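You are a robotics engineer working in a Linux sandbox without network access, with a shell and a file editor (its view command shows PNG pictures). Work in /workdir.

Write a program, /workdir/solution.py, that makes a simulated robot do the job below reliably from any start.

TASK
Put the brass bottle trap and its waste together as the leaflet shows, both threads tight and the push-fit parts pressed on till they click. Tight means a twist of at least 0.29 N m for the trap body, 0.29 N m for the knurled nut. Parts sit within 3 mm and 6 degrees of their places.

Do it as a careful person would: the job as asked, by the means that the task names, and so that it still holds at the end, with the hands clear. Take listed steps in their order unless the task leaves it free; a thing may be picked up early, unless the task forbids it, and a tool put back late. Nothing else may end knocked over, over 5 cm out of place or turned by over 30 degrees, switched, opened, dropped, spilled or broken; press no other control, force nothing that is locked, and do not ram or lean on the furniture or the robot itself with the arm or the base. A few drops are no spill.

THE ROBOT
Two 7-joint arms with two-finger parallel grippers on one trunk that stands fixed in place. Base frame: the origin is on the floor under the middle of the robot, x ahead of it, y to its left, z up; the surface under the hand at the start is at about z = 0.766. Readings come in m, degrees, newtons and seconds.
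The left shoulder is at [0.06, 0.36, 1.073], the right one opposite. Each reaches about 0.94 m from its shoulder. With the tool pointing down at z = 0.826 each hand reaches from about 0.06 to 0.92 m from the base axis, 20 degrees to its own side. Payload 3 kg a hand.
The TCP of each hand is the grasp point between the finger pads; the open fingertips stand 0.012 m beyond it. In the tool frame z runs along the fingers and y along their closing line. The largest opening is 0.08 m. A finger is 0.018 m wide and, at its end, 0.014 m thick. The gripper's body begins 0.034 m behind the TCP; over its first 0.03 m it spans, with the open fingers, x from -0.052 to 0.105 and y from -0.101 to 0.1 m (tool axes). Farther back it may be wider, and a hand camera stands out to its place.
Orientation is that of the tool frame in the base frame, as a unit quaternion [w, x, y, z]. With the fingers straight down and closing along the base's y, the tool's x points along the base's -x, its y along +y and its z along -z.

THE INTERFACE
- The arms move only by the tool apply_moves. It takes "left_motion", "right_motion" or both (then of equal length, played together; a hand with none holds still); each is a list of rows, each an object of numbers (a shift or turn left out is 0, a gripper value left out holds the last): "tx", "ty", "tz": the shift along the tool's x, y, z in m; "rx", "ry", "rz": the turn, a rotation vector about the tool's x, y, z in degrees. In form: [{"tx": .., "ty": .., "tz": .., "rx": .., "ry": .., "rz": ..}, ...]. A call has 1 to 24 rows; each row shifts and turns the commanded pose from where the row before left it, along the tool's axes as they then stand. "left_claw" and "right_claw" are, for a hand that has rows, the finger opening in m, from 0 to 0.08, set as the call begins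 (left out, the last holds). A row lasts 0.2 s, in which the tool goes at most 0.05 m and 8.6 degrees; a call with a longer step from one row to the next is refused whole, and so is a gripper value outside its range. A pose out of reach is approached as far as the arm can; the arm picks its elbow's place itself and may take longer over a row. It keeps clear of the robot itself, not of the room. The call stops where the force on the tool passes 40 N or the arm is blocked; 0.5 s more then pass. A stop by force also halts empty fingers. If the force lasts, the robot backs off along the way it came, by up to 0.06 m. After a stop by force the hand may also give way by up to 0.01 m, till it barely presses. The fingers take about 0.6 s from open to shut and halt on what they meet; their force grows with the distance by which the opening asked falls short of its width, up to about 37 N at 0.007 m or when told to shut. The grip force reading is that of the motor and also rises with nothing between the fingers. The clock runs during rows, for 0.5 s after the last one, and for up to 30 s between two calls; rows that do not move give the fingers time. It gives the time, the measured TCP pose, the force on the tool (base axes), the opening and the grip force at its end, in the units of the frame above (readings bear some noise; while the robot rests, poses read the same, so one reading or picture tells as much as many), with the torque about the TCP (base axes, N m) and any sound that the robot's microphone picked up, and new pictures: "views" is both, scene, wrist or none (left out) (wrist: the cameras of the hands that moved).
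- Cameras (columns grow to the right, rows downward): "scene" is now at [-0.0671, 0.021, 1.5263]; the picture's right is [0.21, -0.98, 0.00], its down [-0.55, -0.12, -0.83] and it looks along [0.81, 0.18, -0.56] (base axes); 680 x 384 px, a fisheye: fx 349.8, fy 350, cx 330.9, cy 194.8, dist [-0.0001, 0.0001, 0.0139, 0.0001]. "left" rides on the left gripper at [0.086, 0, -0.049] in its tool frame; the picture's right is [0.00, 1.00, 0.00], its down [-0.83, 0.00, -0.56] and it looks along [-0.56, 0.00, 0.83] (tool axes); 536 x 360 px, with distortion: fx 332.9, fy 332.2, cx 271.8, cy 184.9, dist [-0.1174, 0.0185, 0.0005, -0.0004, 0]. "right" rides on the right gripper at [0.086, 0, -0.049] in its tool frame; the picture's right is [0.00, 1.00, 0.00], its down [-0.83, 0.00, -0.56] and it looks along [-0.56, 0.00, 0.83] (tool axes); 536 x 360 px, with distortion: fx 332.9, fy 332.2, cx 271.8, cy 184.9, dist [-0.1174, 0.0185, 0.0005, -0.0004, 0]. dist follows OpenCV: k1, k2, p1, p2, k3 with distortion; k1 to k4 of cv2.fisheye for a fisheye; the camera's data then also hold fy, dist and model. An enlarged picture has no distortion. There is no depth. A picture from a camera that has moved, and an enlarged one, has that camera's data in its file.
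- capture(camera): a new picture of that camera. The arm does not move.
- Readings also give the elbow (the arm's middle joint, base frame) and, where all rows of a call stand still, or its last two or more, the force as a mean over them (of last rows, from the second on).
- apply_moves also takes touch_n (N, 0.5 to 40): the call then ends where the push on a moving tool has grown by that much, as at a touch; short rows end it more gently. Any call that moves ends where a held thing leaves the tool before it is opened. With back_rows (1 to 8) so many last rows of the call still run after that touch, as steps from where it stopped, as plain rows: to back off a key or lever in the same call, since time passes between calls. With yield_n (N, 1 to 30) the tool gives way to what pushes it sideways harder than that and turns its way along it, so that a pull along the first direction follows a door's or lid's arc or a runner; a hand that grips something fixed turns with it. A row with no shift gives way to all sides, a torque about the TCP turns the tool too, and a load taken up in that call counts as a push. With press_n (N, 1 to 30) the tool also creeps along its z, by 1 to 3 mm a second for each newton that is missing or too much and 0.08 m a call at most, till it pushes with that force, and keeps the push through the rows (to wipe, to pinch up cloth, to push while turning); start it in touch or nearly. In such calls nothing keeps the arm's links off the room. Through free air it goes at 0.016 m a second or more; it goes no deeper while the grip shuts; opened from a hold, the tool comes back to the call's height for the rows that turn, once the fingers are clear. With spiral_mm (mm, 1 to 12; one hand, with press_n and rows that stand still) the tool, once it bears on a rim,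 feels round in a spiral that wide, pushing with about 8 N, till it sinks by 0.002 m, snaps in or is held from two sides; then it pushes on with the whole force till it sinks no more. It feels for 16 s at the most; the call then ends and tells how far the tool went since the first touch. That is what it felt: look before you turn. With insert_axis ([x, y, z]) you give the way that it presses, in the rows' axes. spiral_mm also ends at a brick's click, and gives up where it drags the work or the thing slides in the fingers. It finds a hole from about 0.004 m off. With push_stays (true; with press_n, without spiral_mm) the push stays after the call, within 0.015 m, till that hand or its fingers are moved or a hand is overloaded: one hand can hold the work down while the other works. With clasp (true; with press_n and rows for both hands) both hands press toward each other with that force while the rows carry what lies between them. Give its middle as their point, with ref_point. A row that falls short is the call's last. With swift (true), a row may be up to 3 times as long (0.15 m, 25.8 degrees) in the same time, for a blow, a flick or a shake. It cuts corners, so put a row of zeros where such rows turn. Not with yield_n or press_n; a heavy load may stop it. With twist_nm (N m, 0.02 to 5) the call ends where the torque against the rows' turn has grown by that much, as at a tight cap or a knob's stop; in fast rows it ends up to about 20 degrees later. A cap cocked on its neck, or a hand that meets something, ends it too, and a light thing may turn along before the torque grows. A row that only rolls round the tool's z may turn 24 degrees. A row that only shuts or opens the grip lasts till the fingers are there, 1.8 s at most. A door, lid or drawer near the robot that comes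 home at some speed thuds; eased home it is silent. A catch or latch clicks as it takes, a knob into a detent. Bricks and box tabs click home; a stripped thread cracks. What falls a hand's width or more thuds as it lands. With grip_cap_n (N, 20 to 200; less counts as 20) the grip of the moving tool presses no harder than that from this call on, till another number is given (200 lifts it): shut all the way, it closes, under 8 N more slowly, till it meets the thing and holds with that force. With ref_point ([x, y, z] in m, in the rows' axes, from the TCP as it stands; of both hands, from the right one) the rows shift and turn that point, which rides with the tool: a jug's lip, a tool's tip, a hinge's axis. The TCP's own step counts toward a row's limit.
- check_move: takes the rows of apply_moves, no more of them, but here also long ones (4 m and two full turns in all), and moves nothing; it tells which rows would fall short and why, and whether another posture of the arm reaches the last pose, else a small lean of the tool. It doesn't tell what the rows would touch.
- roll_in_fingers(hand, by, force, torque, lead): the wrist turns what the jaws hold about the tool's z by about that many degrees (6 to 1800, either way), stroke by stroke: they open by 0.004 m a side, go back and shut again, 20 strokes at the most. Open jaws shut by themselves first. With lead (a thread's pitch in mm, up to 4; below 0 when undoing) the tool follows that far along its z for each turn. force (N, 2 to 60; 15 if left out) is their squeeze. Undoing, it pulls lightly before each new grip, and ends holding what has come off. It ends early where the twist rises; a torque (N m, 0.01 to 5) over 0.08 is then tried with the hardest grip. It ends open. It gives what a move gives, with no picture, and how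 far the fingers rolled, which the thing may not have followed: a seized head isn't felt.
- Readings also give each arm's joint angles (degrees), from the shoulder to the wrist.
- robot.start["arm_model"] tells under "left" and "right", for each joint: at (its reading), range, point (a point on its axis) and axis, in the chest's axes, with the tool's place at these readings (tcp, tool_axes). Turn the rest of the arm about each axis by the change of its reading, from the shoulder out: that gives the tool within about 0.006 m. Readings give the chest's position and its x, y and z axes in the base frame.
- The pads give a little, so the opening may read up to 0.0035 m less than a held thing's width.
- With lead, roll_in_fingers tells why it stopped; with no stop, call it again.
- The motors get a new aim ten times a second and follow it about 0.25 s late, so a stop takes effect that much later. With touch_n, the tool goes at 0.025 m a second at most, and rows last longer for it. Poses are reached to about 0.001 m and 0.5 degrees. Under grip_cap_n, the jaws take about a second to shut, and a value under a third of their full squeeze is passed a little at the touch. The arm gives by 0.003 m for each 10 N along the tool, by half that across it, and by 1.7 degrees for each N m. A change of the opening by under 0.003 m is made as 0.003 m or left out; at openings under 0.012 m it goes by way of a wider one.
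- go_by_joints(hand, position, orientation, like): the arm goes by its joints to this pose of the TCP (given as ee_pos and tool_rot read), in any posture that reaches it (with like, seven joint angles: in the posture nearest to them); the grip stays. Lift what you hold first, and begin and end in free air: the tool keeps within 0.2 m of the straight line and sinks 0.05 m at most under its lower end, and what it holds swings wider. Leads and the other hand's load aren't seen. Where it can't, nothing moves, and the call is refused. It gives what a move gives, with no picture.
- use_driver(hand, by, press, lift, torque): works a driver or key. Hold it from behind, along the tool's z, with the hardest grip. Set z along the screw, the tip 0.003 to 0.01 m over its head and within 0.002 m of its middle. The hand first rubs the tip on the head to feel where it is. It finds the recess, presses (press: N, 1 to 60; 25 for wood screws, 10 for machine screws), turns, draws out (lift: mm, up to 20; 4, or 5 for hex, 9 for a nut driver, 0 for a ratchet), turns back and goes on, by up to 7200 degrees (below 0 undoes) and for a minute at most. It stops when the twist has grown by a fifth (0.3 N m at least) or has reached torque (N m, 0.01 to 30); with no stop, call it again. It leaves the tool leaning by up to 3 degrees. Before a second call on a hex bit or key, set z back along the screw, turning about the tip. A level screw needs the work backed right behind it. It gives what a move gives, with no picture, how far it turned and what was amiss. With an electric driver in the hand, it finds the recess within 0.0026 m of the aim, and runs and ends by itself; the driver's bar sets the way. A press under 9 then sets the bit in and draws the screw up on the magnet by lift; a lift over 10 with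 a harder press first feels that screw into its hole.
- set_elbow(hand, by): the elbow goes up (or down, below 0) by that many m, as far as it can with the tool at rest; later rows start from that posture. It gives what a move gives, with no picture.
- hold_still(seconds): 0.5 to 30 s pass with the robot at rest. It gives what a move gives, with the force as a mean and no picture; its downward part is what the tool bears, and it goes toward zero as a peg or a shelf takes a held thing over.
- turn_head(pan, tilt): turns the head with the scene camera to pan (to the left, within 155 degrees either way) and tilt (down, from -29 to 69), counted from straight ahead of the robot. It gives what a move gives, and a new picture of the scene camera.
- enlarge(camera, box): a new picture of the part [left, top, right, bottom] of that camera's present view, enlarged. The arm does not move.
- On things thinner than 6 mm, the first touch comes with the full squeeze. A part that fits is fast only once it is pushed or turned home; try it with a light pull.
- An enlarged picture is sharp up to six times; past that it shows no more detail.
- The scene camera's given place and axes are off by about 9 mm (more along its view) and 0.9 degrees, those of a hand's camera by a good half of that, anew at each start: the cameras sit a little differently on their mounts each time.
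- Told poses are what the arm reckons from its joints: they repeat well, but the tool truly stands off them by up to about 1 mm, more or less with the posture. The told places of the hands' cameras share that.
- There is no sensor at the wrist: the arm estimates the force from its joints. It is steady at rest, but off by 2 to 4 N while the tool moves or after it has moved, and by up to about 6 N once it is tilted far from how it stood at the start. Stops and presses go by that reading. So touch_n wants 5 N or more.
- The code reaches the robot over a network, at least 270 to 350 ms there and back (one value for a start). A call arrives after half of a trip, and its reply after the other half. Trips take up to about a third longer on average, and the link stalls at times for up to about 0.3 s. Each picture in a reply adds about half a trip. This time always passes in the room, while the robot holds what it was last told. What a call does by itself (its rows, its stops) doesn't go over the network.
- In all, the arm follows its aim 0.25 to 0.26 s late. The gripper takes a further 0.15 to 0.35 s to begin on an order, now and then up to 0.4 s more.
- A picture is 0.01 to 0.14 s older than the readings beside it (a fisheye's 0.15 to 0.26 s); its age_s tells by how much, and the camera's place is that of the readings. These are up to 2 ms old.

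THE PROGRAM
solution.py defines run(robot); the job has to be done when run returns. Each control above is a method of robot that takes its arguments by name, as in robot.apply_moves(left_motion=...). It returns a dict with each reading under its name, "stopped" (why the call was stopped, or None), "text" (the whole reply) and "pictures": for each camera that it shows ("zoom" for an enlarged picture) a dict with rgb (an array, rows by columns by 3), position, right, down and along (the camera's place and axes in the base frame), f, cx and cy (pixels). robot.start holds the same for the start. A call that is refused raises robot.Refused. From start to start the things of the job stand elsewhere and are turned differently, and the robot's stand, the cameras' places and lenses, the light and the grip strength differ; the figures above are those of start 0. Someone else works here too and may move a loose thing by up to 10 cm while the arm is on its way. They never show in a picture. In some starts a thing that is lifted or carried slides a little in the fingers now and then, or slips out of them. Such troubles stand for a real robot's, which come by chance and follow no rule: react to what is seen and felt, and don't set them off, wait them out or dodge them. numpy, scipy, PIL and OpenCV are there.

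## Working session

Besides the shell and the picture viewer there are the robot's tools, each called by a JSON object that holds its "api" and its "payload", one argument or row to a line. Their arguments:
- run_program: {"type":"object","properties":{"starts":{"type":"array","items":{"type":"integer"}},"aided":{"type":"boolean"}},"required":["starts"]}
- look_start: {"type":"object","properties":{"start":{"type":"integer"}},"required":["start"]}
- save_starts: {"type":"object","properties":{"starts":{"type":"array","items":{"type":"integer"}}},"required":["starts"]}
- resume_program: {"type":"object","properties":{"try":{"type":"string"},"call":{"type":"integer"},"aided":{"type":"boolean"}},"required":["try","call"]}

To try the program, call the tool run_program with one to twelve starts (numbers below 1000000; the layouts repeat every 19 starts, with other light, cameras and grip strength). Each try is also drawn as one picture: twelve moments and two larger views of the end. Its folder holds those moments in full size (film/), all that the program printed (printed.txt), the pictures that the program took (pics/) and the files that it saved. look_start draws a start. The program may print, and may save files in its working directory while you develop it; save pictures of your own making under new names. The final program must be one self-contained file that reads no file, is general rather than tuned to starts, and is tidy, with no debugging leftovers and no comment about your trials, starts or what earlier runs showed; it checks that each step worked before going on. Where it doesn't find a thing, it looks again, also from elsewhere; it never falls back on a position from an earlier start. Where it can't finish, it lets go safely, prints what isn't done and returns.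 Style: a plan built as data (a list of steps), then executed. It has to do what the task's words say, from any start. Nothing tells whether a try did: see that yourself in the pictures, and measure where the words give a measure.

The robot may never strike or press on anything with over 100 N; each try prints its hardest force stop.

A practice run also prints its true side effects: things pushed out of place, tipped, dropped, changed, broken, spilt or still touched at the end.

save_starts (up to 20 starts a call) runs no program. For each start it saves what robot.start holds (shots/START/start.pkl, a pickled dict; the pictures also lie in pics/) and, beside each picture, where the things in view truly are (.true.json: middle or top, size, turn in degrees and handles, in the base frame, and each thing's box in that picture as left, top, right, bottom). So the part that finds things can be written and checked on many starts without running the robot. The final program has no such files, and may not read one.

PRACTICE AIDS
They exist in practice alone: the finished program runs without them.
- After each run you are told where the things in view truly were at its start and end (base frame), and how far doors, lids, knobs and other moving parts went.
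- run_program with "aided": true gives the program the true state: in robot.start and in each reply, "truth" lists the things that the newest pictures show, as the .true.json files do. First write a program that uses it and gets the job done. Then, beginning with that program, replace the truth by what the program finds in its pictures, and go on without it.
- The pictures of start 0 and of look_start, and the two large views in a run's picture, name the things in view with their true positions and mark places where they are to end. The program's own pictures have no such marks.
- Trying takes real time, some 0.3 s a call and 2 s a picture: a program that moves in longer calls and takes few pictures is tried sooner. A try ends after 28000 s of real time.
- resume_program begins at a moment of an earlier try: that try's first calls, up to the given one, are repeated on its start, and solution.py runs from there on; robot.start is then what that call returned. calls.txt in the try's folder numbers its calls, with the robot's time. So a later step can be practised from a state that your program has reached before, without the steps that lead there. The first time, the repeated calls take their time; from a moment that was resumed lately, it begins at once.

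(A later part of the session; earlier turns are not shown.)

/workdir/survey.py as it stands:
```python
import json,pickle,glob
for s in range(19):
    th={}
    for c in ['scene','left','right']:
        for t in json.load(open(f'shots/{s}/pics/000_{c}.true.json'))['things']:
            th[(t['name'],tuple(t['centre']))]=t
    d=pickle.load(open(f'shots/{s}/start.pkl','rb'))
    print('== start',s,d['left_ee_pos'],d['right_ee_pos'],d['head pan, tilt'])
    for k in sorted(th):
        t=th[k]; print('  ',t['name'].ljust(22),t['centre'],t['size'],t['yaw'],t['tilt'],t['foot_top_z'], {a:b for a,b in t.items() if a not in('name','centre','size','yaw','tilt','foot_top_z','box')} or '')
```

{"api": "run_program", "payload": {
  "starts": [0]
}}

```text
start 0: the program ran to its end; ended at 15 s after 15 calls; force stops 0; side effects: none; picture: runs/003_start0/film.png
truly, at the start (base frame, m): black seal middle [0.528, 0.26, 0.785], turned -90.0 degrees; inlet tube middle [0.758, 0.235, 0.83], turned -90.0 degrees; blue washer middle [0.605, 0.27, 0.786], turned -90.0 degrees; white seal middle [0.533, -0.09, 0.786], turned -90.0 degrees; hair catcher middle [0.618, 0.01, 0.793], turned -90.0 degrees; trap body middle [0.683, 0.274, 0.808], turned -90.0 degrees; knurled nut middle [0.62, -0.065, 0.784], turned -90.0 degrees; waste body middle [0.533, 0.0, 0.8], turned -90.0 degrees; waste flange middle [0.533, -0.18, 0.784], turned -90.0 degrees; waste dome middle [0.62, -0.155, 0.783], turned -90.0 degrees; bottle trap leaflet middle [0.735, -0.035, 0.923], turned -90.0 degrees; lid middle [0.6, 0.46, 0.814], turned -90.0 degrees; wad of toilet paper middle [0.53, 0.388, 0.783], turned 8.0 degrees; wad of toilet paper middle [0.624, 0.378, 0.785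], turned 121.0 degrees; bottle trap board middle [0.638, 0.045, 0.779], turned -90.0 degrees; face cream jar middle [0.6, 0.46, 0.791], turned -90.0 degrees
truly, at the end (base frame, m): black seal middle [0.528, 0.26, 0.785], turned -90.0 degrees; inlet tube middle [0.758, 0.235, 0.83], turned -90.0 degrees; blue washer middle [0.605, 0.27, 0.786], turned -90.0 degrees; white seal middle [0.533, -0.09, 0.786], turned -90.0 degrees; hair catcher middle [0.618, 0.01, 0.793], turned -90.0 degrees; trap body middle [0.683, 0.274, 0.808], turned -90.0 degrees; knurled nut middle [0.62, -0.065, 0.784], turned -90.0 degrees; waste body middle [0.533, 0.0, 0.8], turned -90.0 degrees; waste flange middle [0.533, -0.18, 0.784], turned -90.0 degrees; waste dome middle [0.62, -0.155, 0.783], turned -90.0 degrees; bottle trap leaflet middle [0.735, -0.035, 0.923], turned -90.0 degrees; bottle trap board middle [0.638, 0.045, 0.779], turned -90.0 degrees; trap bottle middle [0.583, 0.125, 0.816], turned -90.0 degrees; lid middle [0.6, 0.46, 0.814], turned -90.0 degrees; wad of toilet paper middle [0.53, 0.388, 0.783], turned 8.0 degrees; toothbrush middle [0.52, 0.53, 0.774], turned 92.0 degrees
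 'along': array([ 0.7967, -0.0539, -0.602 ]), 'f': 1909.7, 'cx': 172.2, 'cy': 83.0, 'age_s': 0.229} (680, 680, 3)
5.46 times; it has an f, cx and cy of its own
clock: 11.6
left_ee_pos: [0.4494, 0.4498, 1.1202]
left_tool_rot: [0.001, 0.0, 1.0, 0.0]
left_wrist_force: [0.5, -1.4, -1.1]
left_moment: [0.14, 0.04, 0.05]
left_gripper_width: 0.0801
left_grip_force: 0.0
left_joint angles: [-4.7, -28.3, -7.3, 139.5, -3.7, 68.6, -9.7]
left_elbow: [-0.0178, 0.364, 1.39]
right_ee_pos: [0.4994, -0.0342, 0.9799]
right_tool_rot: [0.3, 0.0, 0.954, -0.004]
right_wrist_force: [-0.1, 0.1, 1.2]
right_moment: [0.06, -0.25, 0.2]
right_gripper_width: 0.0801
right_grip_force: 0.1
right_joint angles: [-10.6, 1.5, 47.4, 138.1, -62.4, 24.2, 91.2]
right_elbow: [0.134, -0.3119, 1.387]
right joints allow a turn about the tool's z of: [20.0, -300.0]
chest position: [-0.0002, 0.0, 1.073]
chest axes: [[1.0, 0.0, 0.0001], [0.0, 1.0, 0.0001], [-0.0001, -0.0001, 1.0]]
head pan, tilt: [-3.9, 37.0]
{'position': array([ 0.4016, -0.0346,  0.9706]), 'right': array([-0.0018,  1.    , -0.0021]), 'down': array([0.3564, 0.0026, 0.9343]), 'along': array([ 9.343e-01,  9.000e-04, -3.564e-01]), 'f': 617.0, 'cx': 530.8, 'cy': 384.9, 'age_s': 0.082} (357, 536, 3)
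{'position': array([ 0.4015, -0.0346,  0.9706]), 'right': array([-0.0019,  1.    , -0.0021]), 'down': array([0.3564, 0.0027, 0.9343]), 'along': array([ 0.9343,  0.001 , -0.3564]), 'f': 620.9, 'cx': 31.8, 'cy': 385.1, 'age_s': 0.08} (357, 536, 3)
{'position': array([ 0.4016, -0.0346,  0.9706]), 'right': array([-0.0018,  1.    , -0.0022]), 'down': array([0.3564, 0.0027, 0.9343]), 'along': array([ 9.343e-01,  9.000e-04, -3.564e-01]), 'f': 644.5, 'cx': 534.2, 'cy': 200.1, 'age_s': 0.077} (357, 536, 3)
{'position': array([ 0.4016, -0.0346,  0.9706]), 'right': array([-0.0018,  1.    , -0.0022]), 'down': array([0.3564, 0.0027, 0.9343]), 'along': array([ 9.343e-01,  9.000e-04, -3.564e-01]), 'f': 648.5, 'cx': 29.1, 'cy': 200.0, 'age_s': 0.085} (357, 536, 3)
{'position': array([ 0.4015, -0.0345,  0.9706]), 'right': array([-0.0019,  1.    , -0.0022]), 'down': array([0.3564, 0.0027, 0.9343]), 'along': array([ 9.343e-01,  9.000e-04, -3.564e-01]), 'f': 625.8, 'cx': 533.0, 'cy': -9.7, 'age_s': 0.092} (357, 536, 3)
{'position': array([ 0.4016, -0.0346,  0.9706]), 'right': array([-0.0018,  1.    , -0.0021]), 'down': array([0.3564, 0.0027, 0.9343]), 'along': array([ 9.343e-01,  9.000e-04, -3.564e-01]), 'f': 629.6, 'cx': 30.0, 'cy': -9.8, 'age_s': 0.1} (357, 536, 3)
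```

```bash
cd /workdir; ls -R runs/003_start0; cat runs/003_start0/calls.txt; head -30 runs/003_start0/printed.txt
```

```text
runs/003_start0:
calls.txt
film
film.png
pics
printed.txt
solution.py

runs/003_start0/film:
00_0s.png
01_0s.png
02_5s.png
03_5s.png
04_5s.png
05_7s.png
06_7s.png
07_12s.png
08_12s.png
09_12s.png
10_15s.png
11_15s.png

runs/003_start0/pics:
000_left.json
000_left.png
000_right.json
000_right.png
000_scene.json
000_scene.png
004_scene.json
004_scene.png
005_zoom.json
005_zoom.png
006_zoom.json
006_zoom.png
007_zoom.json
007_zoom.png
008_zoom.json
008_zoom.png
010_right.json
010_right.png
012_zoom.json
012_zoom.png
013_zoom.json
013_zoom.png
014_zoom.json
014_zoom.png
015_zoom.json
015_zoom.png
016_zoom.json
016_zoom.png
017_zoom.json
017_zoom.png
1 3.3 s apply_moves
2 5.1 s apply_moves
3 6.6 s turn_head
4 7.1 s enlarge
5 7.7 s enlarge
6 8.2 s enlarge
7 8.8 s enlarge
8 11.6 s apply_moves
9 11.9 s capture
10 12.4 s enlarge
11 12.9 s enlarge
12 13.4 s enlarge
13 13.9 s enlarge
14 14.4 s enlarge
15 14.9 s enlarge
['Refused', 'start']
clock: 3.3
left_ee_pos: [0.5496, 0.303, 1.0882]
left_tool_rot: [0.0, 0.0, 1.0, 0.0]
left_wrist_force: [0.2, 0.6, -0.6]
left_moment: [-0.16, -0.04, 0.04]
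left_gripper_width: 0.0801
left_grip_force: 0.0
left_joint angles: [2.9, -10.1, 3.6, 127.4, 0.7, 62.6, 6.1]
left_elbow: [0.0849, 0.3539, 1.399]
right_ee_pos: [0.4509, -0.3495, 1.1203]
right_tool_rot: [0.0, 0.0, 1.0, 0.0]
right_wrist_force: [-1.2, 1.1, 0.1]
right_moment: [-0.02, -0.02, 0.12]
right_gripper_width: 0.0801
right_grip_force: 0.0
right_joint angles: [5.7, -29.8, -3.6, 140.8, -1.9, 69.0, 3.2]
right_elbow: [-0.024, -0.374, 1.3882]
right joints allow a turn about the tool's z of: [170.0, -270.0]
chest position: [-0.0002, 0.0001, 1.073]
chest axes: [[1.0, 0.0, 0.0001], [0.0, 1.0, 0.0], [-0.0001, 0.0, 1.0]]
head pan, tilt: [12.3, 33.9]
clock: 5.1
left_ee_pos: [0.4497, 0.4497, 1.1196]
left_tool_rot: [0.001, 0.001, 1.0, -0.001]
left_wrist_force: [2.0, -3.1, -0.9]
left_moment: [0.29, 0.17, 0.08]
left_gripper_width: 0.0801
left_grip_force: 0.0
left_joint angles: [-4.6, -28.4, -7.4, 139.6, -3.6, 68.5, -9.9]
```

View /workdir/runs/003_start0/film.png

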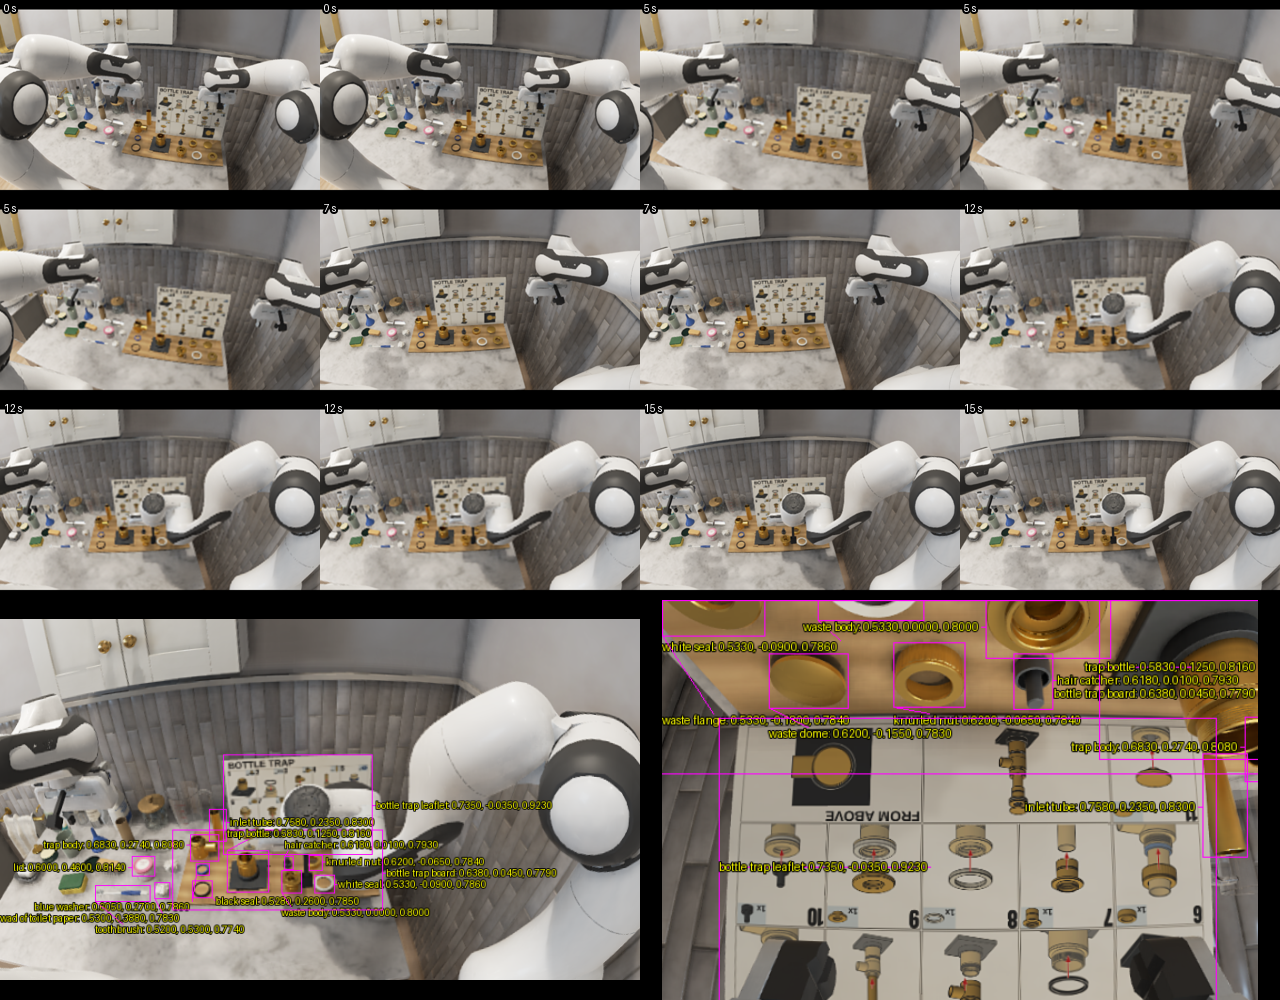

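```bash
cd /workdir; python3 -c "
from PIL import Image
p='runs/003_start0/pics/'
a=[Image.open(p+f'00{i}_zoom.png') for i in (5,6,7,8)]
print([x.size for x in a])
im=Image.new('RGB',(1360,680*2))
for i,x in enumerate(a): im.paste(x,((i%2)*680,(i//2)*680))
im.save('pics/z1.png')
a=[Image.open(p+f'0{i}_zoom.png') for i in (12,13,14,15,16,17)]
im=Image.new('RGB',(1072,357*3))
for i,x in enumerate(a): im.paste(x,((i%2)*536,(i//2)*357))
im.rotate(180).save('pics/z2.png')
"
```

```text
[(680, 680), (680, 680), (680, 680), (680, 680)]
```

View /workdir/pics/z1.png

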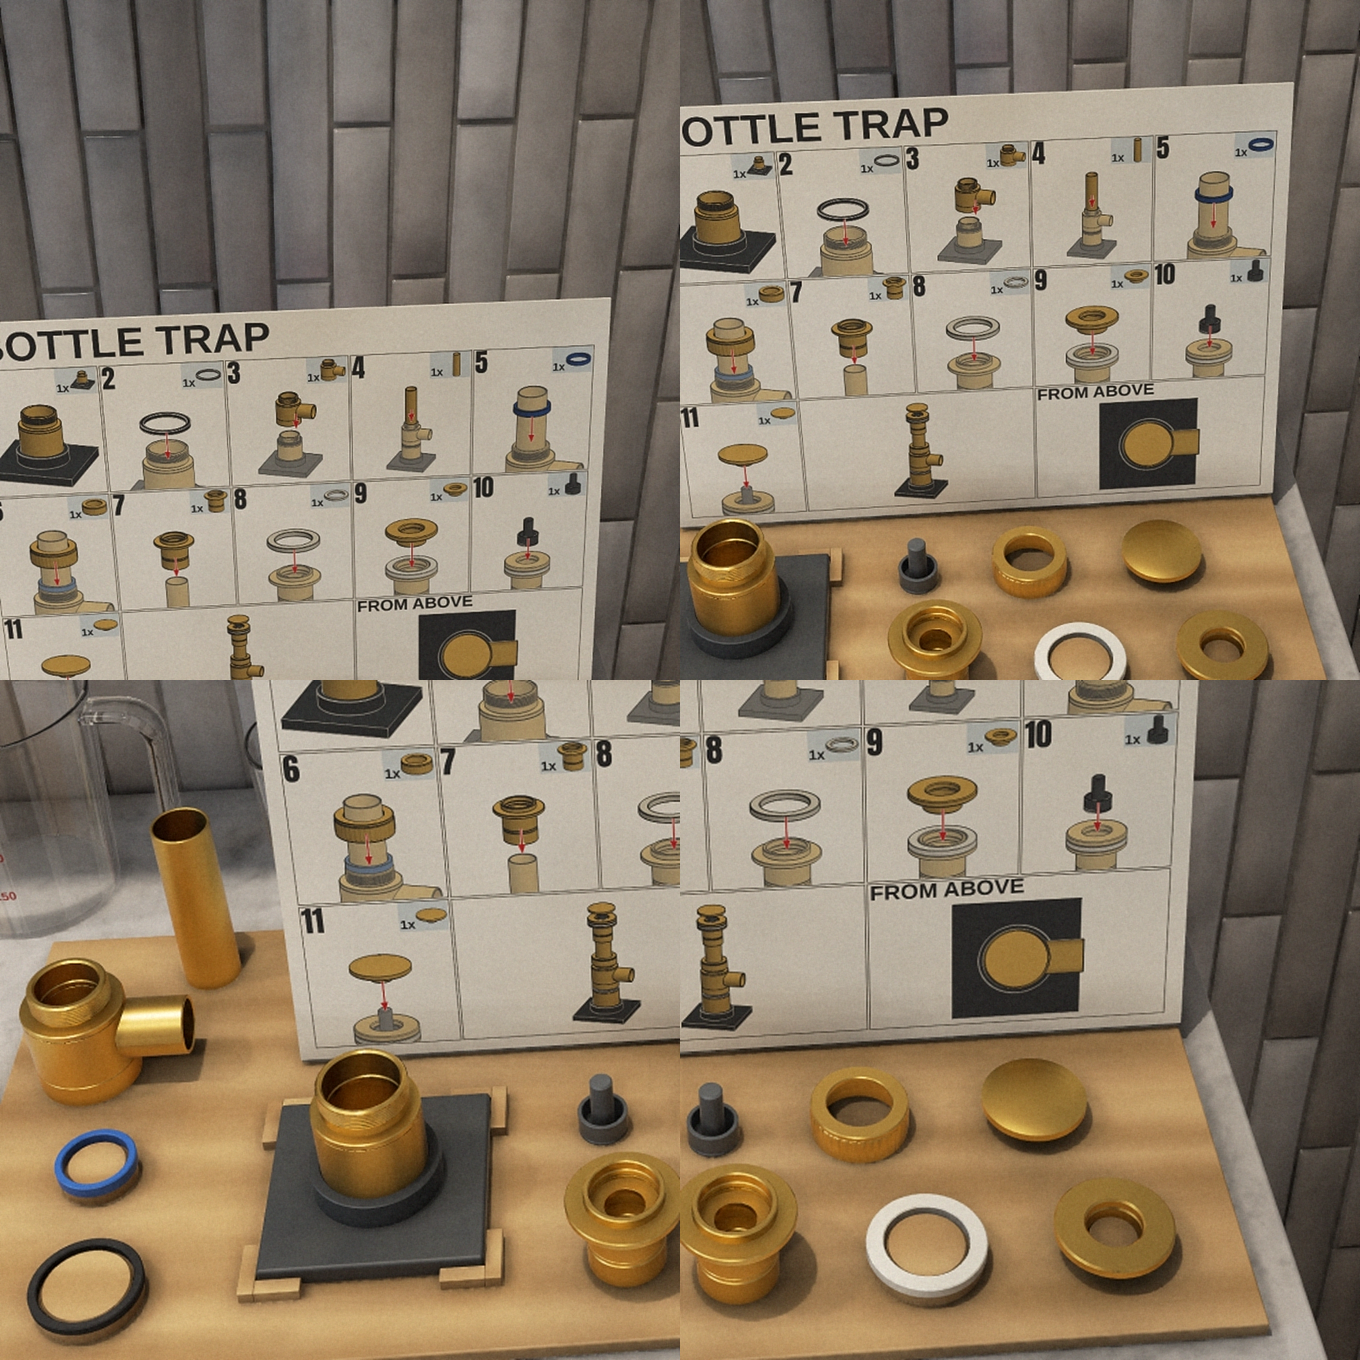

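View /workdir/pics/z2.png

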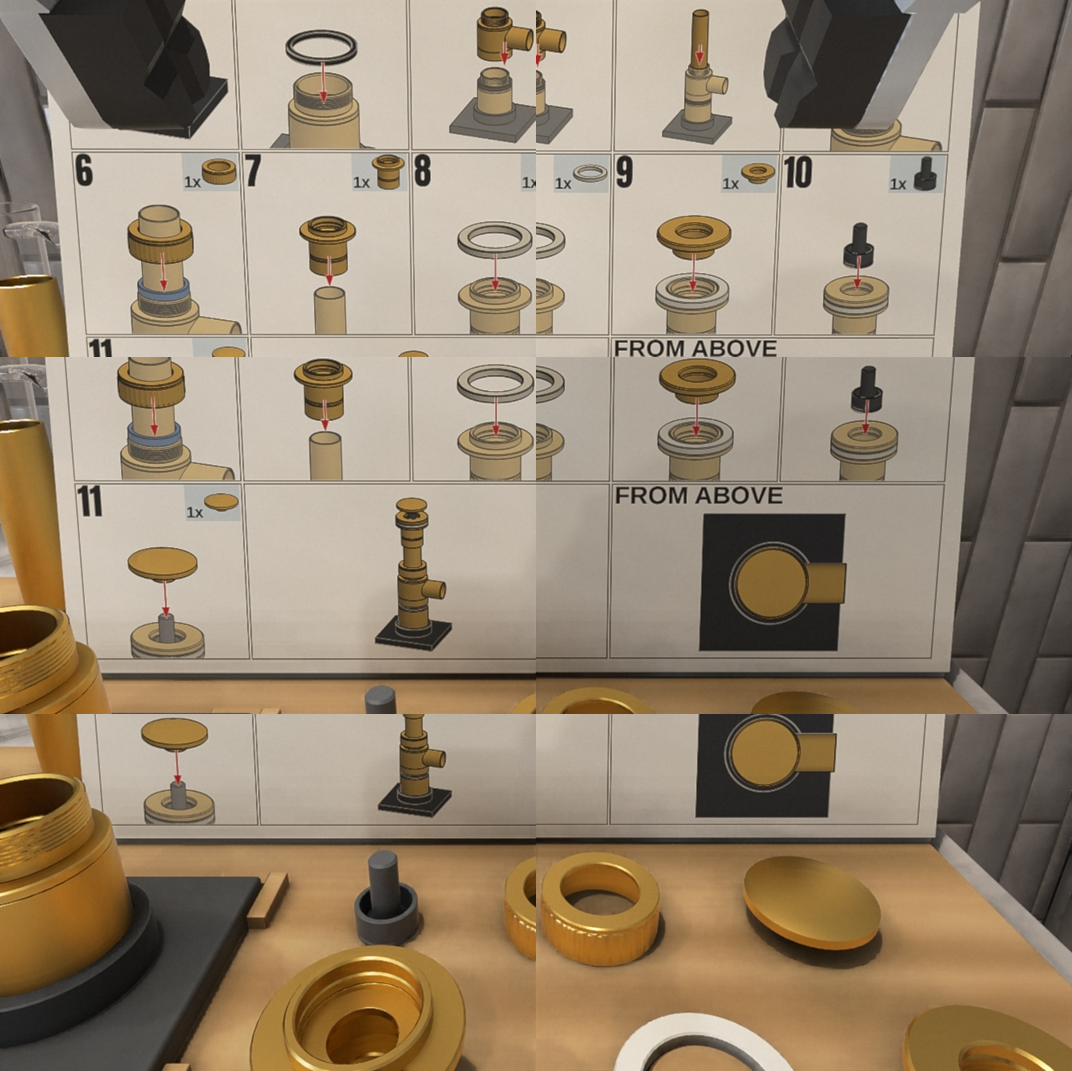

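```bash
mkdir -p /workdir/dev; cd /workdir; cat > dev/devlib.py <<'E'
import numpy as np, pickle, cv2
from scipy.spatial.transform import Rotation as Rot
def Rq(q): return Rot.from_quat([q[1],q[2],q[3],q[0]]).as_matrix()
DOWN=Rq([0,0,1,0])
def ori(yaw=0,tilt=0):
    return Rot.from_euler('z',yaw,degrees=True).as_matrix()@Rot.from_euler('y',-tilt,degrees=True).as_matrix()@DOWN
def project(pic,P):
    P=np.atleast_2d(P)-pic['position']
    x,y,z=P@pic['right'],P@pic['down'],P@pic['along']
    x,y=x/z,y/z
    if pic.get('model')=='radial':
        k1,k2,p1,p2,k3=pic['dist'];r2=x*x+y*y;g=1+k1*r2+k2*r2**2+k3*r2**3
        x,y=x*g+2*p1*x*y+p2*(r2+2*x*x),y*g+p1*(r2+2*y*y)+2*p2*x*y
    elif pic.get('model')=='fisheye':
        r=np.hypot(x,y)+1e-12;t=np.arctan(r);k=pic['dist']
        g=t*(1+k[0]*t**2+k[1]*t**4+k[2]*t**6+k[3]*t**8)/r;x,y=x*g,y*g
    return np.c_[pic['cx']+pic['f']*x,pic['cy']+pic.get('fy',pic['f'])*y]
class Dev:
    def __init__(s,robot):
        s.r=robot;s.st=robot.start;s.shots=[];s.full={}
        s.cmd={h:(np.array(s.st[h+'_ee_pos']),Rq(s.st[h+'_tool_rot'])) for h in('left','right')}
    def pose(s,h): return np.array(s.st[h+'_ee_pos']),Rq(s.st[h+'_tool_rot'])
    def brief(s,h,tag=''):
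        st=s.st
        extra=[l for l in st['text'].split('\n') if not l.startswith(('left_','right_','clock','chest','head'))]
        print(tag,h,'t',st['clock'],'p',st[h+'_ee_pos'],'q',st[h+'_tool_rot'],'F',st[h+'_wrist_force'],'M',st[h+'_moment'],'w',st[h+'_gripper_width'],st[h+'_grip_force'],'stop',st['stopped'],extra)
    def mv(s,h,p,R=None,step=0.04,claw=None,tag='',still=0,**kw):
        p0,R0=s.pose(h)
        if R is None: R=R0
        p=np.array(p,float)
        rv=Rot.from_matrix(R0.T@R).as_rotvec()
        n=int(max(np.linalg.norm(p-p0)/step,np.degrees(np.linalg.norm(rv))/8))+1
        rows=[];Rc=R0
        for i in range(n):
            t=Rc.T@(p-p0)/n; r=np.degrees(rv/n)
            rows.append(dict(tx=t[0],ty=t[1],tz=t[2],rx=r[0],ry=r[1],rz=r[2]))
            Rc=Rc@Rot.from_rotvec(rv/n).as_matrix()
        rows+=[dict(tx=0)]*still
        if claw is not None: kw[h+'_claw']=claw
        for i in range(0,len(rows),24):
            s.st=s.r.apply_moves(**{h+'_motion':rows[i:i+24]},**kw)
            if s.st['stopped']: break
        s.brief(h,tag)
        return s.st
    def rows(s,h,rows,claw=None,tag='',**kw):
        if claw is not None: kw[h+'_claw']=claw
        s.st=s.r.apply_moves(**{h+'_motion':rows},**kw); s.brief(h,tag); return s.st
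    def keep(s,r,cam,key,tag):
        pic=dict(r['pictures'][key]);pic['cam']=cam;pic['tag']=tag
        st=r if 'left_ee_pos' in r else s.st
        if cam!='scene':
            pic['tp']=np.array(st[cam+'_ee_pos']);pic['tq']=st[cam+'_tool_rot'];pic['w']=st[cam+'_gripper_width'];pic['joints']=st[cam+'_joint angles']
        pic['truth']=r.get('truth')
        s.shots.append(pic);return pic
    def cap(s,cam,tag=''):
        s.full[cam]=s.keep(s.r.capture(camera=cam),cam,cam,tag);return s.full[cam]
    def zoom(s,cam,P,size,tag=''):
        pic=s.full[cam];u,v=project(pic,P)[0];d=np.linalg.norm(np.array(P)-pic['position'])
        h=size/2*pic['f']/d;H,W=pic['rgb'].shape[:2]
        box=[max(0,u-h),max(0,v-h),min(W,u+h),min(H,v+h)]
        if box[2]-box[0]<10 or box[3]-box[1]<10: print('not in view',tag);return
        return s.keep(s.r.enlarge(camera=cam,box=[int(round(b)) for b in box]),cam,'zoom',tag)
    def aim(s,h,P,dist,yaw,tilt,up=0):
        R=ori(yaw,tilt);al=R@np.array([-0.5616,0,0.8274]);dn=R@np.array([-0.8274,0,-0.5616])
        c=np.array(P)-dist*(al*np.cos(np.radians(up))-dn*np.sin(np.radians(up)))
        return s.mv(h,c-R@np.array([0.086,0,-0.049]),R)
    def save(s,name='shots.pkl'): pickle.dump(s.shots,open(name,'wb'))
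E
cat > dev/e1.py <<'E'
def run(robot):
    d=Dev(robot)
    parts={'black':[0.528,0.26,0.785],'tube':[0.758,0.235,0.83],'blue':[0.605,0.27,0.786],'white':[0.533,-0.09,0.786],'hair':[0.618,0.01,0.793],
    'body':[0.683,0.274,0.808],'nut':[0.62,-0.065,0.784],'waste':[0.533,0,0.8],'flange':[0.533,-0.18,0.784],'dome':[0.62,-0.155,0.783],'bottle':[0.583,0.125,0.825]}
    size={'tube':0.13,'body':0.11,'bottle':0.10,'hair':0.05,'blue':0.05}
    def shots(h,names,tag):
        d.cap(h,tag)
        for n in names: d.zoom(h,parts[n],size.get(n,0.072),n)
    d.mv('right',[0.45,-0.3,1.1]); d.mv('left',[0.45,0.45,1.1])
    # right group
    d.mv('right',[0.47,-0.1,0.98],ori(0,0)); shots('right',['white','hair','nut','waste','flange','dome'],'A')
    d.mv('right',[0.52,-0.05,0.98],ori(0,-20)); shots('right',['white','hair','nut','waste','flange','dome'],'B')
    d.mv('right',[0.43,-0.12,0.90],ori(0,40))
    d.mv('right',[0.43,-0.12,0.845],ori(0,45)); shots('right',['white','nut','waste','flange','dome'],'C')
    d.mv('right',[0.43,0.06,0.85],ori(0,45)); shots('right',['hair','waste','bottle'],'D')
    d.mv('right',[0.45,0.06,0.95],ori(0,35))
    d.mv('right',[0.60,0.05,1.0],ori(0,35))
    d.cap('right','leaf')
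    d.mv('right',[0.55,-0.05,0.95],ori(0,35))
    d.cap('right','leaf')
    for y,z in [(-0.03,0.83),(-0.12,0.98),(-0.2,0.98),(0.12,0.91),(0.04,0.91)]:
        d.zoom('right',[0.68+(z-0.775)*0.3,y,z],0.11,'leaf')
    d.mv('right',[0.45,-0.3,1.05],ori(0,0))
    d.mv('left',[0.52,0.22,1.0],ori(0,0)); shots('left',['black','blue','body','tube','bottle'],'E')
    d.mv('left',[0.58,0.2,1.02],ori(0,-20)); shots('left',['black','blue','body','bottle'],'F')
    d.mv('left',[0.43,0.22,0.92],ori(0,40))
    d.mv('left',[0.43,0.22,0.85],ori(0,45)); shots('left',['black','blue','body','tube','bottle'],'G')
    d.mv('left',[0.56,0.25,0.88],ori(0,40)); shots('left',['body','tube'],'H')
    d.save()
E
cat dev/devlib.py dev/e1.py > solution.py
```

```text
(no output)
```

{"api": "run_program", "payload": {
  "starts": [0],
  "aided": true
}}

```text
start 0: the program ran to its end; ended at 63 s after 67 calls; force stops 0; side effects: none; picture: runs/004_start0/film.png
truly, at the start (base frame, m): black seal middle [0.528, 0.26, 0.785], turned -90.0 degrees; inlet tube middle [0.758, 0.235, 0.83], turned -90.0 degrees; blue washer middle [0.605, 0.27, 0.786], turned -90.0 degrees; white seal middle [0.533, -0.09, 0.786], turned -90.0 degrees; hair catcher middle [0.618, 0.01, 0.793], turned -90.0 degrees; trap body middle [0.683, 0.274, 0.808], turned -90.0 degrees; knurled nut middle [0.62, -0.065, 0.784], turned -90.0 degrees; waste body middle [0.533, 0.0, 0.8], turned -90.0 degrees; waste flange middle [0.533, -0.18, 0.784], turned -90.0 degrees; waste dome middle [0.62, -0.155, 0.783], turned -90.0 degrees; bottle trap leaflet middle [0.735, -0.035, 0.923], turned -90.0 degrees; lid middle [0.6, 0.46, 0.814], turned -90.0 degrees; wad of toilet paper middle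 [0.53, 0.388, 0.783], turned 8.0 degrees; wad of toilet paper middle [0.624, 0.378, 0.785], turned 121.0 degrees; bottle trap board middle [0.638, 0.045, 0.779], turned -90.0 degrees; face cream jar middle [0.6, 0.46, 0.791], turned -90.0 degrees
truly, at the end (base frame, m): black seal middle [0.528, 0.26, 0.785], turned -90.0 degrees; inlet tube middle [0.758, 0.235, 0.83], turned -90.0 degrees; blue washer middle [0.605, 0.27, 0.786], turned -90.0 degrees; white seal middle [0.533, -0.09, 0.786], turned -90.0 degrees; hair catcher middle [0.618, 0.01, 0.793], turned -90.0 degrees; trap body middle [0.683, 0.274, 0.808], turned -90.0 degrees; knurled nut middle [0.62, -0.065, 0.784], turned -90.0 degrees; waste body middle [0.533, 0.0, 0.8], turned -90.0 degrees; waste flange middle [0.533, -0.18, 0.784], turned -90.0 degrees; waste dome middle [0.62, -0.155, 0.783], turned -90.0 degrees; trap bottle middle [0.583, 0.125, 0.816], turned -90.0 degrees; wad of toilet paper middle [0.53, 0.388, 0.783], turned 8.0 degrees; wad of toilet paper middle [0.624, 0.378, 0.785], turned 121.0 degrees; lid middle [0.6, 0.46, 0.814], turned -90.0 degrees; face cream jar middle [0.6, 0.46, 0.791], turned -90.0 degrees; bottle trap leaflet middle [0.735, -0.035, 0.923], turned -90.0 degrees
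truly, parts that move: top centre drawer slides from 0 (shut) to 420 (open) mm: 0 at the start, 0 to 0 on the way, 0 at the end
30.0]"]
 right t 27.2 p [0.429, 0.0607, 0.8488] q [0.381, 0.001, 0.925, -0.001] F [0.5, 1.9, 0.9] M [0.07, -0.34, 0.06] w 0.0801 0.1 stop None ["right joints allow a turn about the tool's z of: [200.0, -170.0]"]
 right t 30.8 p [0.4471, 0.0589, 0.9388] q [0.312, -0.001, 0.95, 0.001] F [0.5, 0.5, -0.7] M [0.13, -0.34, 0.07] w 0.0801 0.0 stop None ['right hand out of reach, approached as far as the arm can: row 3 (row 3: joint 5, 6 at its end (1 is at the shoulder); short by 0.011 m and 1.0 degrees)', "right joints allow a turn about the tool's z of: [220.0, -110.0]"]
 right t 32.2 p [0.4676, 0.0557, 0.946] q [0.311, -0.003, 0.951, 0.006] F [0.4, 0.3, -0.3] M [0.03, -0.21, 0.14] w 0.0801 0.0 stop None ['right hand out of reach, approached as far as the arm can: row 1 (row 1: joint 5, 6 at its end (1 is at the shoulder); short by 0.012 m and 1.0 degrees)', "right joints allow a turn about the tool's z of: [220.0, -100.0]"]
 right t 35.1 p [0.5502, -0.0488, 0.9513] q [0.304, 0.0, 0.953, 0.004] F [0.3, 1.5, -0.5] M [0.08, -0.24, 0.07] w 0.0801 0.0 stop None ["right joints allow a turn about the tool's z of: [240.0, -120.0]"]
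 right t 39.6 p [0.5229, -0.1174, 0.9774] q [0.227, -0.002, 0.974, 0.0] F [1.3, 1.0, 1.3] M [0.04, -0.04, -0.03] w 0.0801 0.1 stop None ['right hand out of reach, approached as far as the arm can: row 3 (row 3: joint 5, 6 at its end (1 is at the shoulder); short by 0.03 m and 4.0 degrees)', "right joints allow a turn about the tool's z of: [250.0, -80.0]"]
 left t 42.6 p [0.5201, 0.2219, 1.0] q [0.0, 0.0, 1.0, 0.0] F [0.0, -1.6, 0.2] M [0.09, 0.07, 0.0] w 0.0801 0.0 stop None ["left joints allow a turn about the tool's z of: [220.0, -100.0]"]
 left t 47.0 p [0.579, 0.2001, 1.0211] q [-0.172, -0.001, 0.985, 0.002] F [0.2, -2.1, -1.1] M [0.02, -0.02, -0.08] w 0.0801 0.1 stop None ["left joints allow a turn about the tool's z of: [230.0, -100.0]"]
 left t 54.9 p [0.4312, 0.2182, 0.9193] q [0.341, 0.002, 0.94, -0.003] F [-0.4, -1.9, 2.6] M [0.14, 0.03, 0.1] w 0.0801 0.1 stop None ["left joints allow a turn about the tool's z of: [180.0, -240.0]"]
 left t 56.9 p [0.4298, 0.221, 0.8505] q [0.382, -0.002, 0.924, 0.003] F [-1.7, 1.4, 0.5] M [-0.03, -0.14, -0.14] w 0.0801 0.0 stop None ["left joints allow a turn about the tool's z of: [50.0, -210.0]"]
 left t 61.7 p [0.5595, 0.25, 0.8801] q [0.342, -0.002, 0.94, -0.003] F [-0.1, 1.2, 1.4] M [-0.19, 0.1, -0.2] w 0.0801 0.0 stop None ["left joints allow a turn about the tool's z of: [160.0, -250.0]"]
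```

{"api": "save_starts", "payload": {
  "starts": [20,21,39,40,19,22,1008,1009]
}}

```text
shots/20: start.pkl, pics/000_scene.true.json, pics/000_right.true.json, pics/000_left.true.json
shots/21: start.pkl, pics/000_scene.true.json, pics/000_right.true.json, pics/000_left.true.json
shots/39: start.pkl, pics/000_scene.true.json, pics/000_right.true.json, pics/000_left.true.json
shots/40: start.pkl, pics/000_scene.true.json, pics/000_right.true.json, pics/000_left.true.json
shots/19: start.pkl, pics/000_scene.true.json, pics/000_right.true.json, pics/000_left.true.json
shots/22: start.pkl, pics/000_scene.true.json, pics/000_right.true.json, pics/000_left.true.json
shots/1008: start.pkl, pics/000_scene.true.json, pics/000_right.true.json, pics/000_left.true.json
shots/1009: start.pkl, pics/000_scene.true.json, pics/000_right.true.json, pics/000_left.true.json
```

```bash
cd /workdir; sed -i 's/for s in range(19)/import sys\nfor s in sys.argv[1:]/' survey.py; python3 survey.py 19 20 21 22 39 40 1008 1009 | grep -e == -e hair -e inlet; ls runs/004_start0; cut -c1-200 runs/004_start0/printed.txt | head -12; python3 -c "
import pickle
S=pickle.load(open('runs/004_start0/shots.pkl','rb'))
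for i,s in enumerate(S): print(i,s['tag'],s['rgb'].shape,round(s['f']),end=' | ')
"
```

```text
== start 19 [0.5041, 0.3328, 1.0459] [0.6681, -0.1787, 1.076] [-21.6, 29.1]
   hair catcher           [0.618, 0.01, 0.793] [0.026, 0.026, 0.036] -90.0 0 [0.775, 0.811] 
   inlet tube             [0.758, 0.235, 0.83] [0.031, 0.031, 0.11] -90.0 0 [0.775, 0.885] 
== start 20 [0.4788, 0.288, 1.0434] [0.5345, -0.1435, 1.0828] [25.8, 38.9]
   hair catcher           [0.432, 0.1, 0.777] [0.026, 0.026, 0.036] 178.0 108 [0.759, 0.795] 
   inlet tube             [0.758, 0.185, 0.83] [0.031, 0.031, 0.11] -90.0 0 [0.775, 0.885] 
== start 21 [0.4754, 0.2638, 1.0744] [0.6475, -0.1704, 1.1258] [5.0, 45.0]
   hair catcher           [0.618, 0.01, 0.793] [0.026, 0.026, 0.036] -90.0 0 [0.775, 0.811] 
   inlet tube             [0.428, 0.088, 0.782] [0.031, 0.031, 0.11] -89.0 90 [0.766, 0.797] 
== start 22 [0.4782, 0.0805, 1.0412] [0.5281, -0.3252, 1.0909] [-13.6, 52.7]
   hair catcher           [0.618, -0.14, 0.793] [0.026, 0.026, 0.036] -90.0 0 [0.775, 0.811] 
   inlet tube             [0.758, 0.085, 0.83] [0.031, 0.031, 0.11] -90.0 0 [0.775, 0.885] 
== start 39 [0.5858, 0.3655, 1.0826] [0.6026, -0.2007, 1.054] [-2.5, 51.2]
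   hair catcher           [0.432, 0.1, 0.777] [0.026, 0.026, 0.036] 178.0 108 [0.759, 0.795] 
   inlet tube             [0.758, 0.185, 0.83] [0.031, 0.031, 0.11] -90.0 0 [0.775, 0.885] 
== start 40 [0.5531, 0.3179, 1.1075] [0.5109, -0.1965, 1.0827] [3.1, 42.0]
   hair catcher           [0.618, 0.01, 0.793] [0.026, 0.026, 0.036] -90.0 0 [0.775, 0.811] 
   inlet tube             [0.428, 0.088, 0.782] [0.031, 0.031, 0.11] -89.0 90 [0.766, 0.797] 
== start 1008 [0.512, 0.3171, 1.0986] [0.5948, -0.2647, 1.0994] [-1.5, 39.8]
   hair catcher           [0.432, 0.1, 0.777] [0.026, 0.026, 0.036] 178.0 108 [0.759, 0.795] 
   inlet tube             [0.758, 0.185, 0.83] [0.031, 0.031, 0.11] -90.0 0 [0.775, 0.885] 
== start 1009 [0.5344, 0.3006, 1.0931] [0.5184, -0.1819, 1.0821] [5.2, 43.0]
   hair catcher           [0.618, 0.01, 0.793] [0.026, 0.026, 0.036] -90.0 0 [0.775, 0.811] 
   inlet tube             [0.428, 0.088, 0.782] [0.031, 0.031, 0.11] -89.0 90 [0.766, 0.797] 
calls.txt
film
film.png
pics
printed.txt
shots.pkl
solution.py
 right t 3.1 p [0.4503, -0.2993, 1.1002] q [0.0, 0.0, 1.0, 0.0] F [-0.7, 1.5, -0.3] M [-0.18, -0.02, 0.07] w 0.0801 0.1 stop None ["right joints allow a turn about the tool's z of: [160.0, -270.0]"]
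 left t 4.9 p [0.4495, 0.4502, 1.1] q [0.001, 0.001, 1.0, -0.002] F [3.6, -3.7, -1.6] M [0.39, 0.3, 0.08] w 0.0801 0.0 stop None ["left joints allow a turn about the tool's z of: [250.0, -190.0]"]
 right t 7.0 p [0.4692, -0.0996, 0.9804] q [-0.001, 0.001, 1.0, -0.002] F [-0.2, -0.7, 0.5] M [0.15, -0.16, 0.03] w 0.0801 0.1 stop None ["right joints allow a turn about the tool's z of: [80.0, -240.
 right t 12.1 p [0.5209, -0.0493, 0.9799] q [-0.172, -0.001, 0.985, 0.002] F [-0.8, 0.2, 1.3] M [-0.1, -0.21, -0.07] w 0.0801 0.0 stop None ["right joints allow a turn about the tool's z of: [90.0, -2
 right t 20.3 p [0.4289, -0.1214, 0.9011] q [0.343, -0.001, 0.939, 0.002] F [1.2, 1.3, -0.5] M [0.08, -0.04, 0.16] w 0.0801 0.1 stop None ["right joints allow a turn about the tool's z of: [220.0, -19
 right t 21.6 p [0.43, -0.1201, 0.8442] q [0.382, 0.001, 0.924, -0.001] F [-0.5, 1.7, 0.9] M [0.15, -0.29, 0.19] w 0.0801 0.0 stop None ["right joints allow a turn about the tool's z of: [210.0, -30.0
 right t 27.2 p [0.429, 0.0607, 0.8488] q [0.381, 0.001, 0.925, -0.001] F [0.5, 1.9, 0.9] M [0.07, -0.34, 0.06] w 0.0801 0.1 stop None ["right joints allow a turn about the tool's z of: [200.0, -170.0
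 right t 30.8 p [0.4471, 0.0589, 0.9388] q [0.312, -0.001, 0.95, 0.001] F [0.5, 0.5, -0.7] M [0.13, -0.34, 0.07] w 0.0801 0.0 stop None ['right hand out of reach, approached as far as the arm can: row
 right t 32.2 p [0.4676, 0.0557, 0.946] q [0.311, -0.003, 0.951, 0.006] F [0.4, 0.3, -0.3] M [0.03, -0.21, 0.14] w 0.0801 0.0 stop None ['right hand out of reach, approached as far as the arm can: row
 right t 35.1 p [0.5502, -0.0488, 0.9513] q [0.304, 0.0, 0.953, 0.004] F [0.3, 1.5, -0.5] M [0.08, -0.24, 0.07] w 0.0801 0.0 stop None ["right joints allow a turn about the tool's z of: [240.0, -120.0
 right t 39.6 p [0.5229, -0.1174, 0.9774] q [0.227, -0.002, 0.974, 0.0] F [1.3, 1.0, 1.3] M [0.04, -0.04, -0.03] w 0.0801 0.1 stop None ['right hand out of reach, approached as far as the arm can: row
 left t 42.6 p [0.5201, 0.2219, 1.0] q [0.0, 0.0, 1.0, 0.0] F [0.0, -1.6, 0.2] M [0.09, 0.07, 0.0] w 0.0801 0.0 stop None ["left joints allow a turn about the tool's z of: [220.0, -100.0]"]
0 A (360, 536, 3) 333 | 1 white (357, 536, 3) 1405 | 2 hair (357, 536, 3) 2422 | 3 nut (357, 536, 3) 1665 | 4 waste (357, 536, 3) 1386 | 5 flange (357, 536, 3) 1452 | 6 dome (357, 536, 3) 1683 | 7 B (360, 536, 3) 333 | 8 white (357, 536, 3) 1382 | 9 hair (357, 536, 3) 2120 | 10 nut (357, 536, 3) 1524 | 11 waste (357, 536, 3) 1329 | 12 flange (357, 536, 3) 1459 | 13 dome (357, 536, 3) 1556 | 14 C (360, 536, 3) 333 | 15 white (357, 536, 3) 988 | 16 nut (357, 536, 3) 1424 | 17 waste (357, 536, 3) 1069 | 18 flange (357, 536, 3) 1010 | 19 dome (357, 536, 3) 1434 | 20 D (360, 536, 3) 333 | 21 hair (357, 536, 3) 2061 | 22 waste (357, 536, 3) 999 | 23 bottle (357, 536, 3) 879 | 24 leaf (360, 536, 3) 333 | 25 leaf (360, 536, 3) 333 | 26 leaf (357, 536, 3) 859 | 27 leaf (357, 536, 3) 1367 | 28 leaf (357, 536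, 3) 1352 | 29 leaf (357, 536, 3) 934 | 30 leaf (357, 536, 3) 864 | 31 E (360, 536, 3) 333 | 32 black (357, 536, 3) 1342 | 33 blue (357, 536, 3) 2221 | 34 body (357, 536, 3) 1107 | 35 tube (357, 536, 3) 1105 | 36 bottle (357, 536, 3) 975 | 37 F (360, 536, 3) 333 | 38 black (357, 536, 3) 1508 | 39 blue (357, 536, 3) 2303 | 40 body (357, 536, 3) 1050 | 41 bottle (357, 536, 3) 996 | 42 G (360, 536, 3) 333 | 43 black (357, 536, 3) 977 | 44 blue (357, 536, 3) 1958 | 45 body (357, 536, 3) 1129 | 46 tube (357, 536, 3) 1138 | 47 bottle (357, 536, 3) 894 | 48 H (360, 536, 3) 333 | 49 body (357, 536, 3) 721 | 50 tube (357, 536, 3) 793 | 
```

```bash
cd /workdir; cat > dev/sheet.py <<'E'
import pickle,sys,numpy as np,cv2
from PIL import Image
def sheet(ims,out,cols=3,rot=True,labels=None,scale=1):
    ims=[np.ascontiguousarray(i[::-1,::-1] if rot else i) for i in ims]
    if scale!=1: ims=[cv2.resize(i,None,fx=scale,fy=scale,interpolation=cv2.INTER_AREA if scale<1 else cv2.INTER_CUBIC) for i in ims]
    H=max(i.shape[0] for i in ims);W=max(i.shape[1] for i in ims)
    rows=(len(ims)+cols-1)//cols
    o=np.zeros((rows*H,min(cols,len(ims))*W,3),np.uint8)
    for k,i in enumerate(ims):
        i=i.copy()
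        if labels: cv2.putText(i,str(labels[k]),(4,16),0,0.55,(255,0,255),2)
        o[k//cols*H:k//cols*H+i.shape[0],k%cols*W:k%cols*W+i.shape[1]]=i
    Image.fromarray(o).save(out)
if __name__=='__main__':
    S=pickle.load(open(sys.argv[1],'rb'));ix=[int(a) for a in sys.argv[2:]] or range(len(S))
    sheet([S[i]['rgb'] if S[i]['cam']!='scene' else S[i]['rgb'][::-1,::-1] for i in ix],'/workdir/pics/s.png',labels=[f"{i} {S[i]['tag']}" for i in ix])
E
python3 dev/sheet.py runs/004_start0/shots.pkl 0 7 14 15 16 17 18 19 21 22 23 11; cp pics/s.png pics/s1.png;  python3 dev/sheet.py runs/004_start0/shots.pkl 26 27 28 29 30 31 34 43 44 49 50 41
```

```text
(no output)
```

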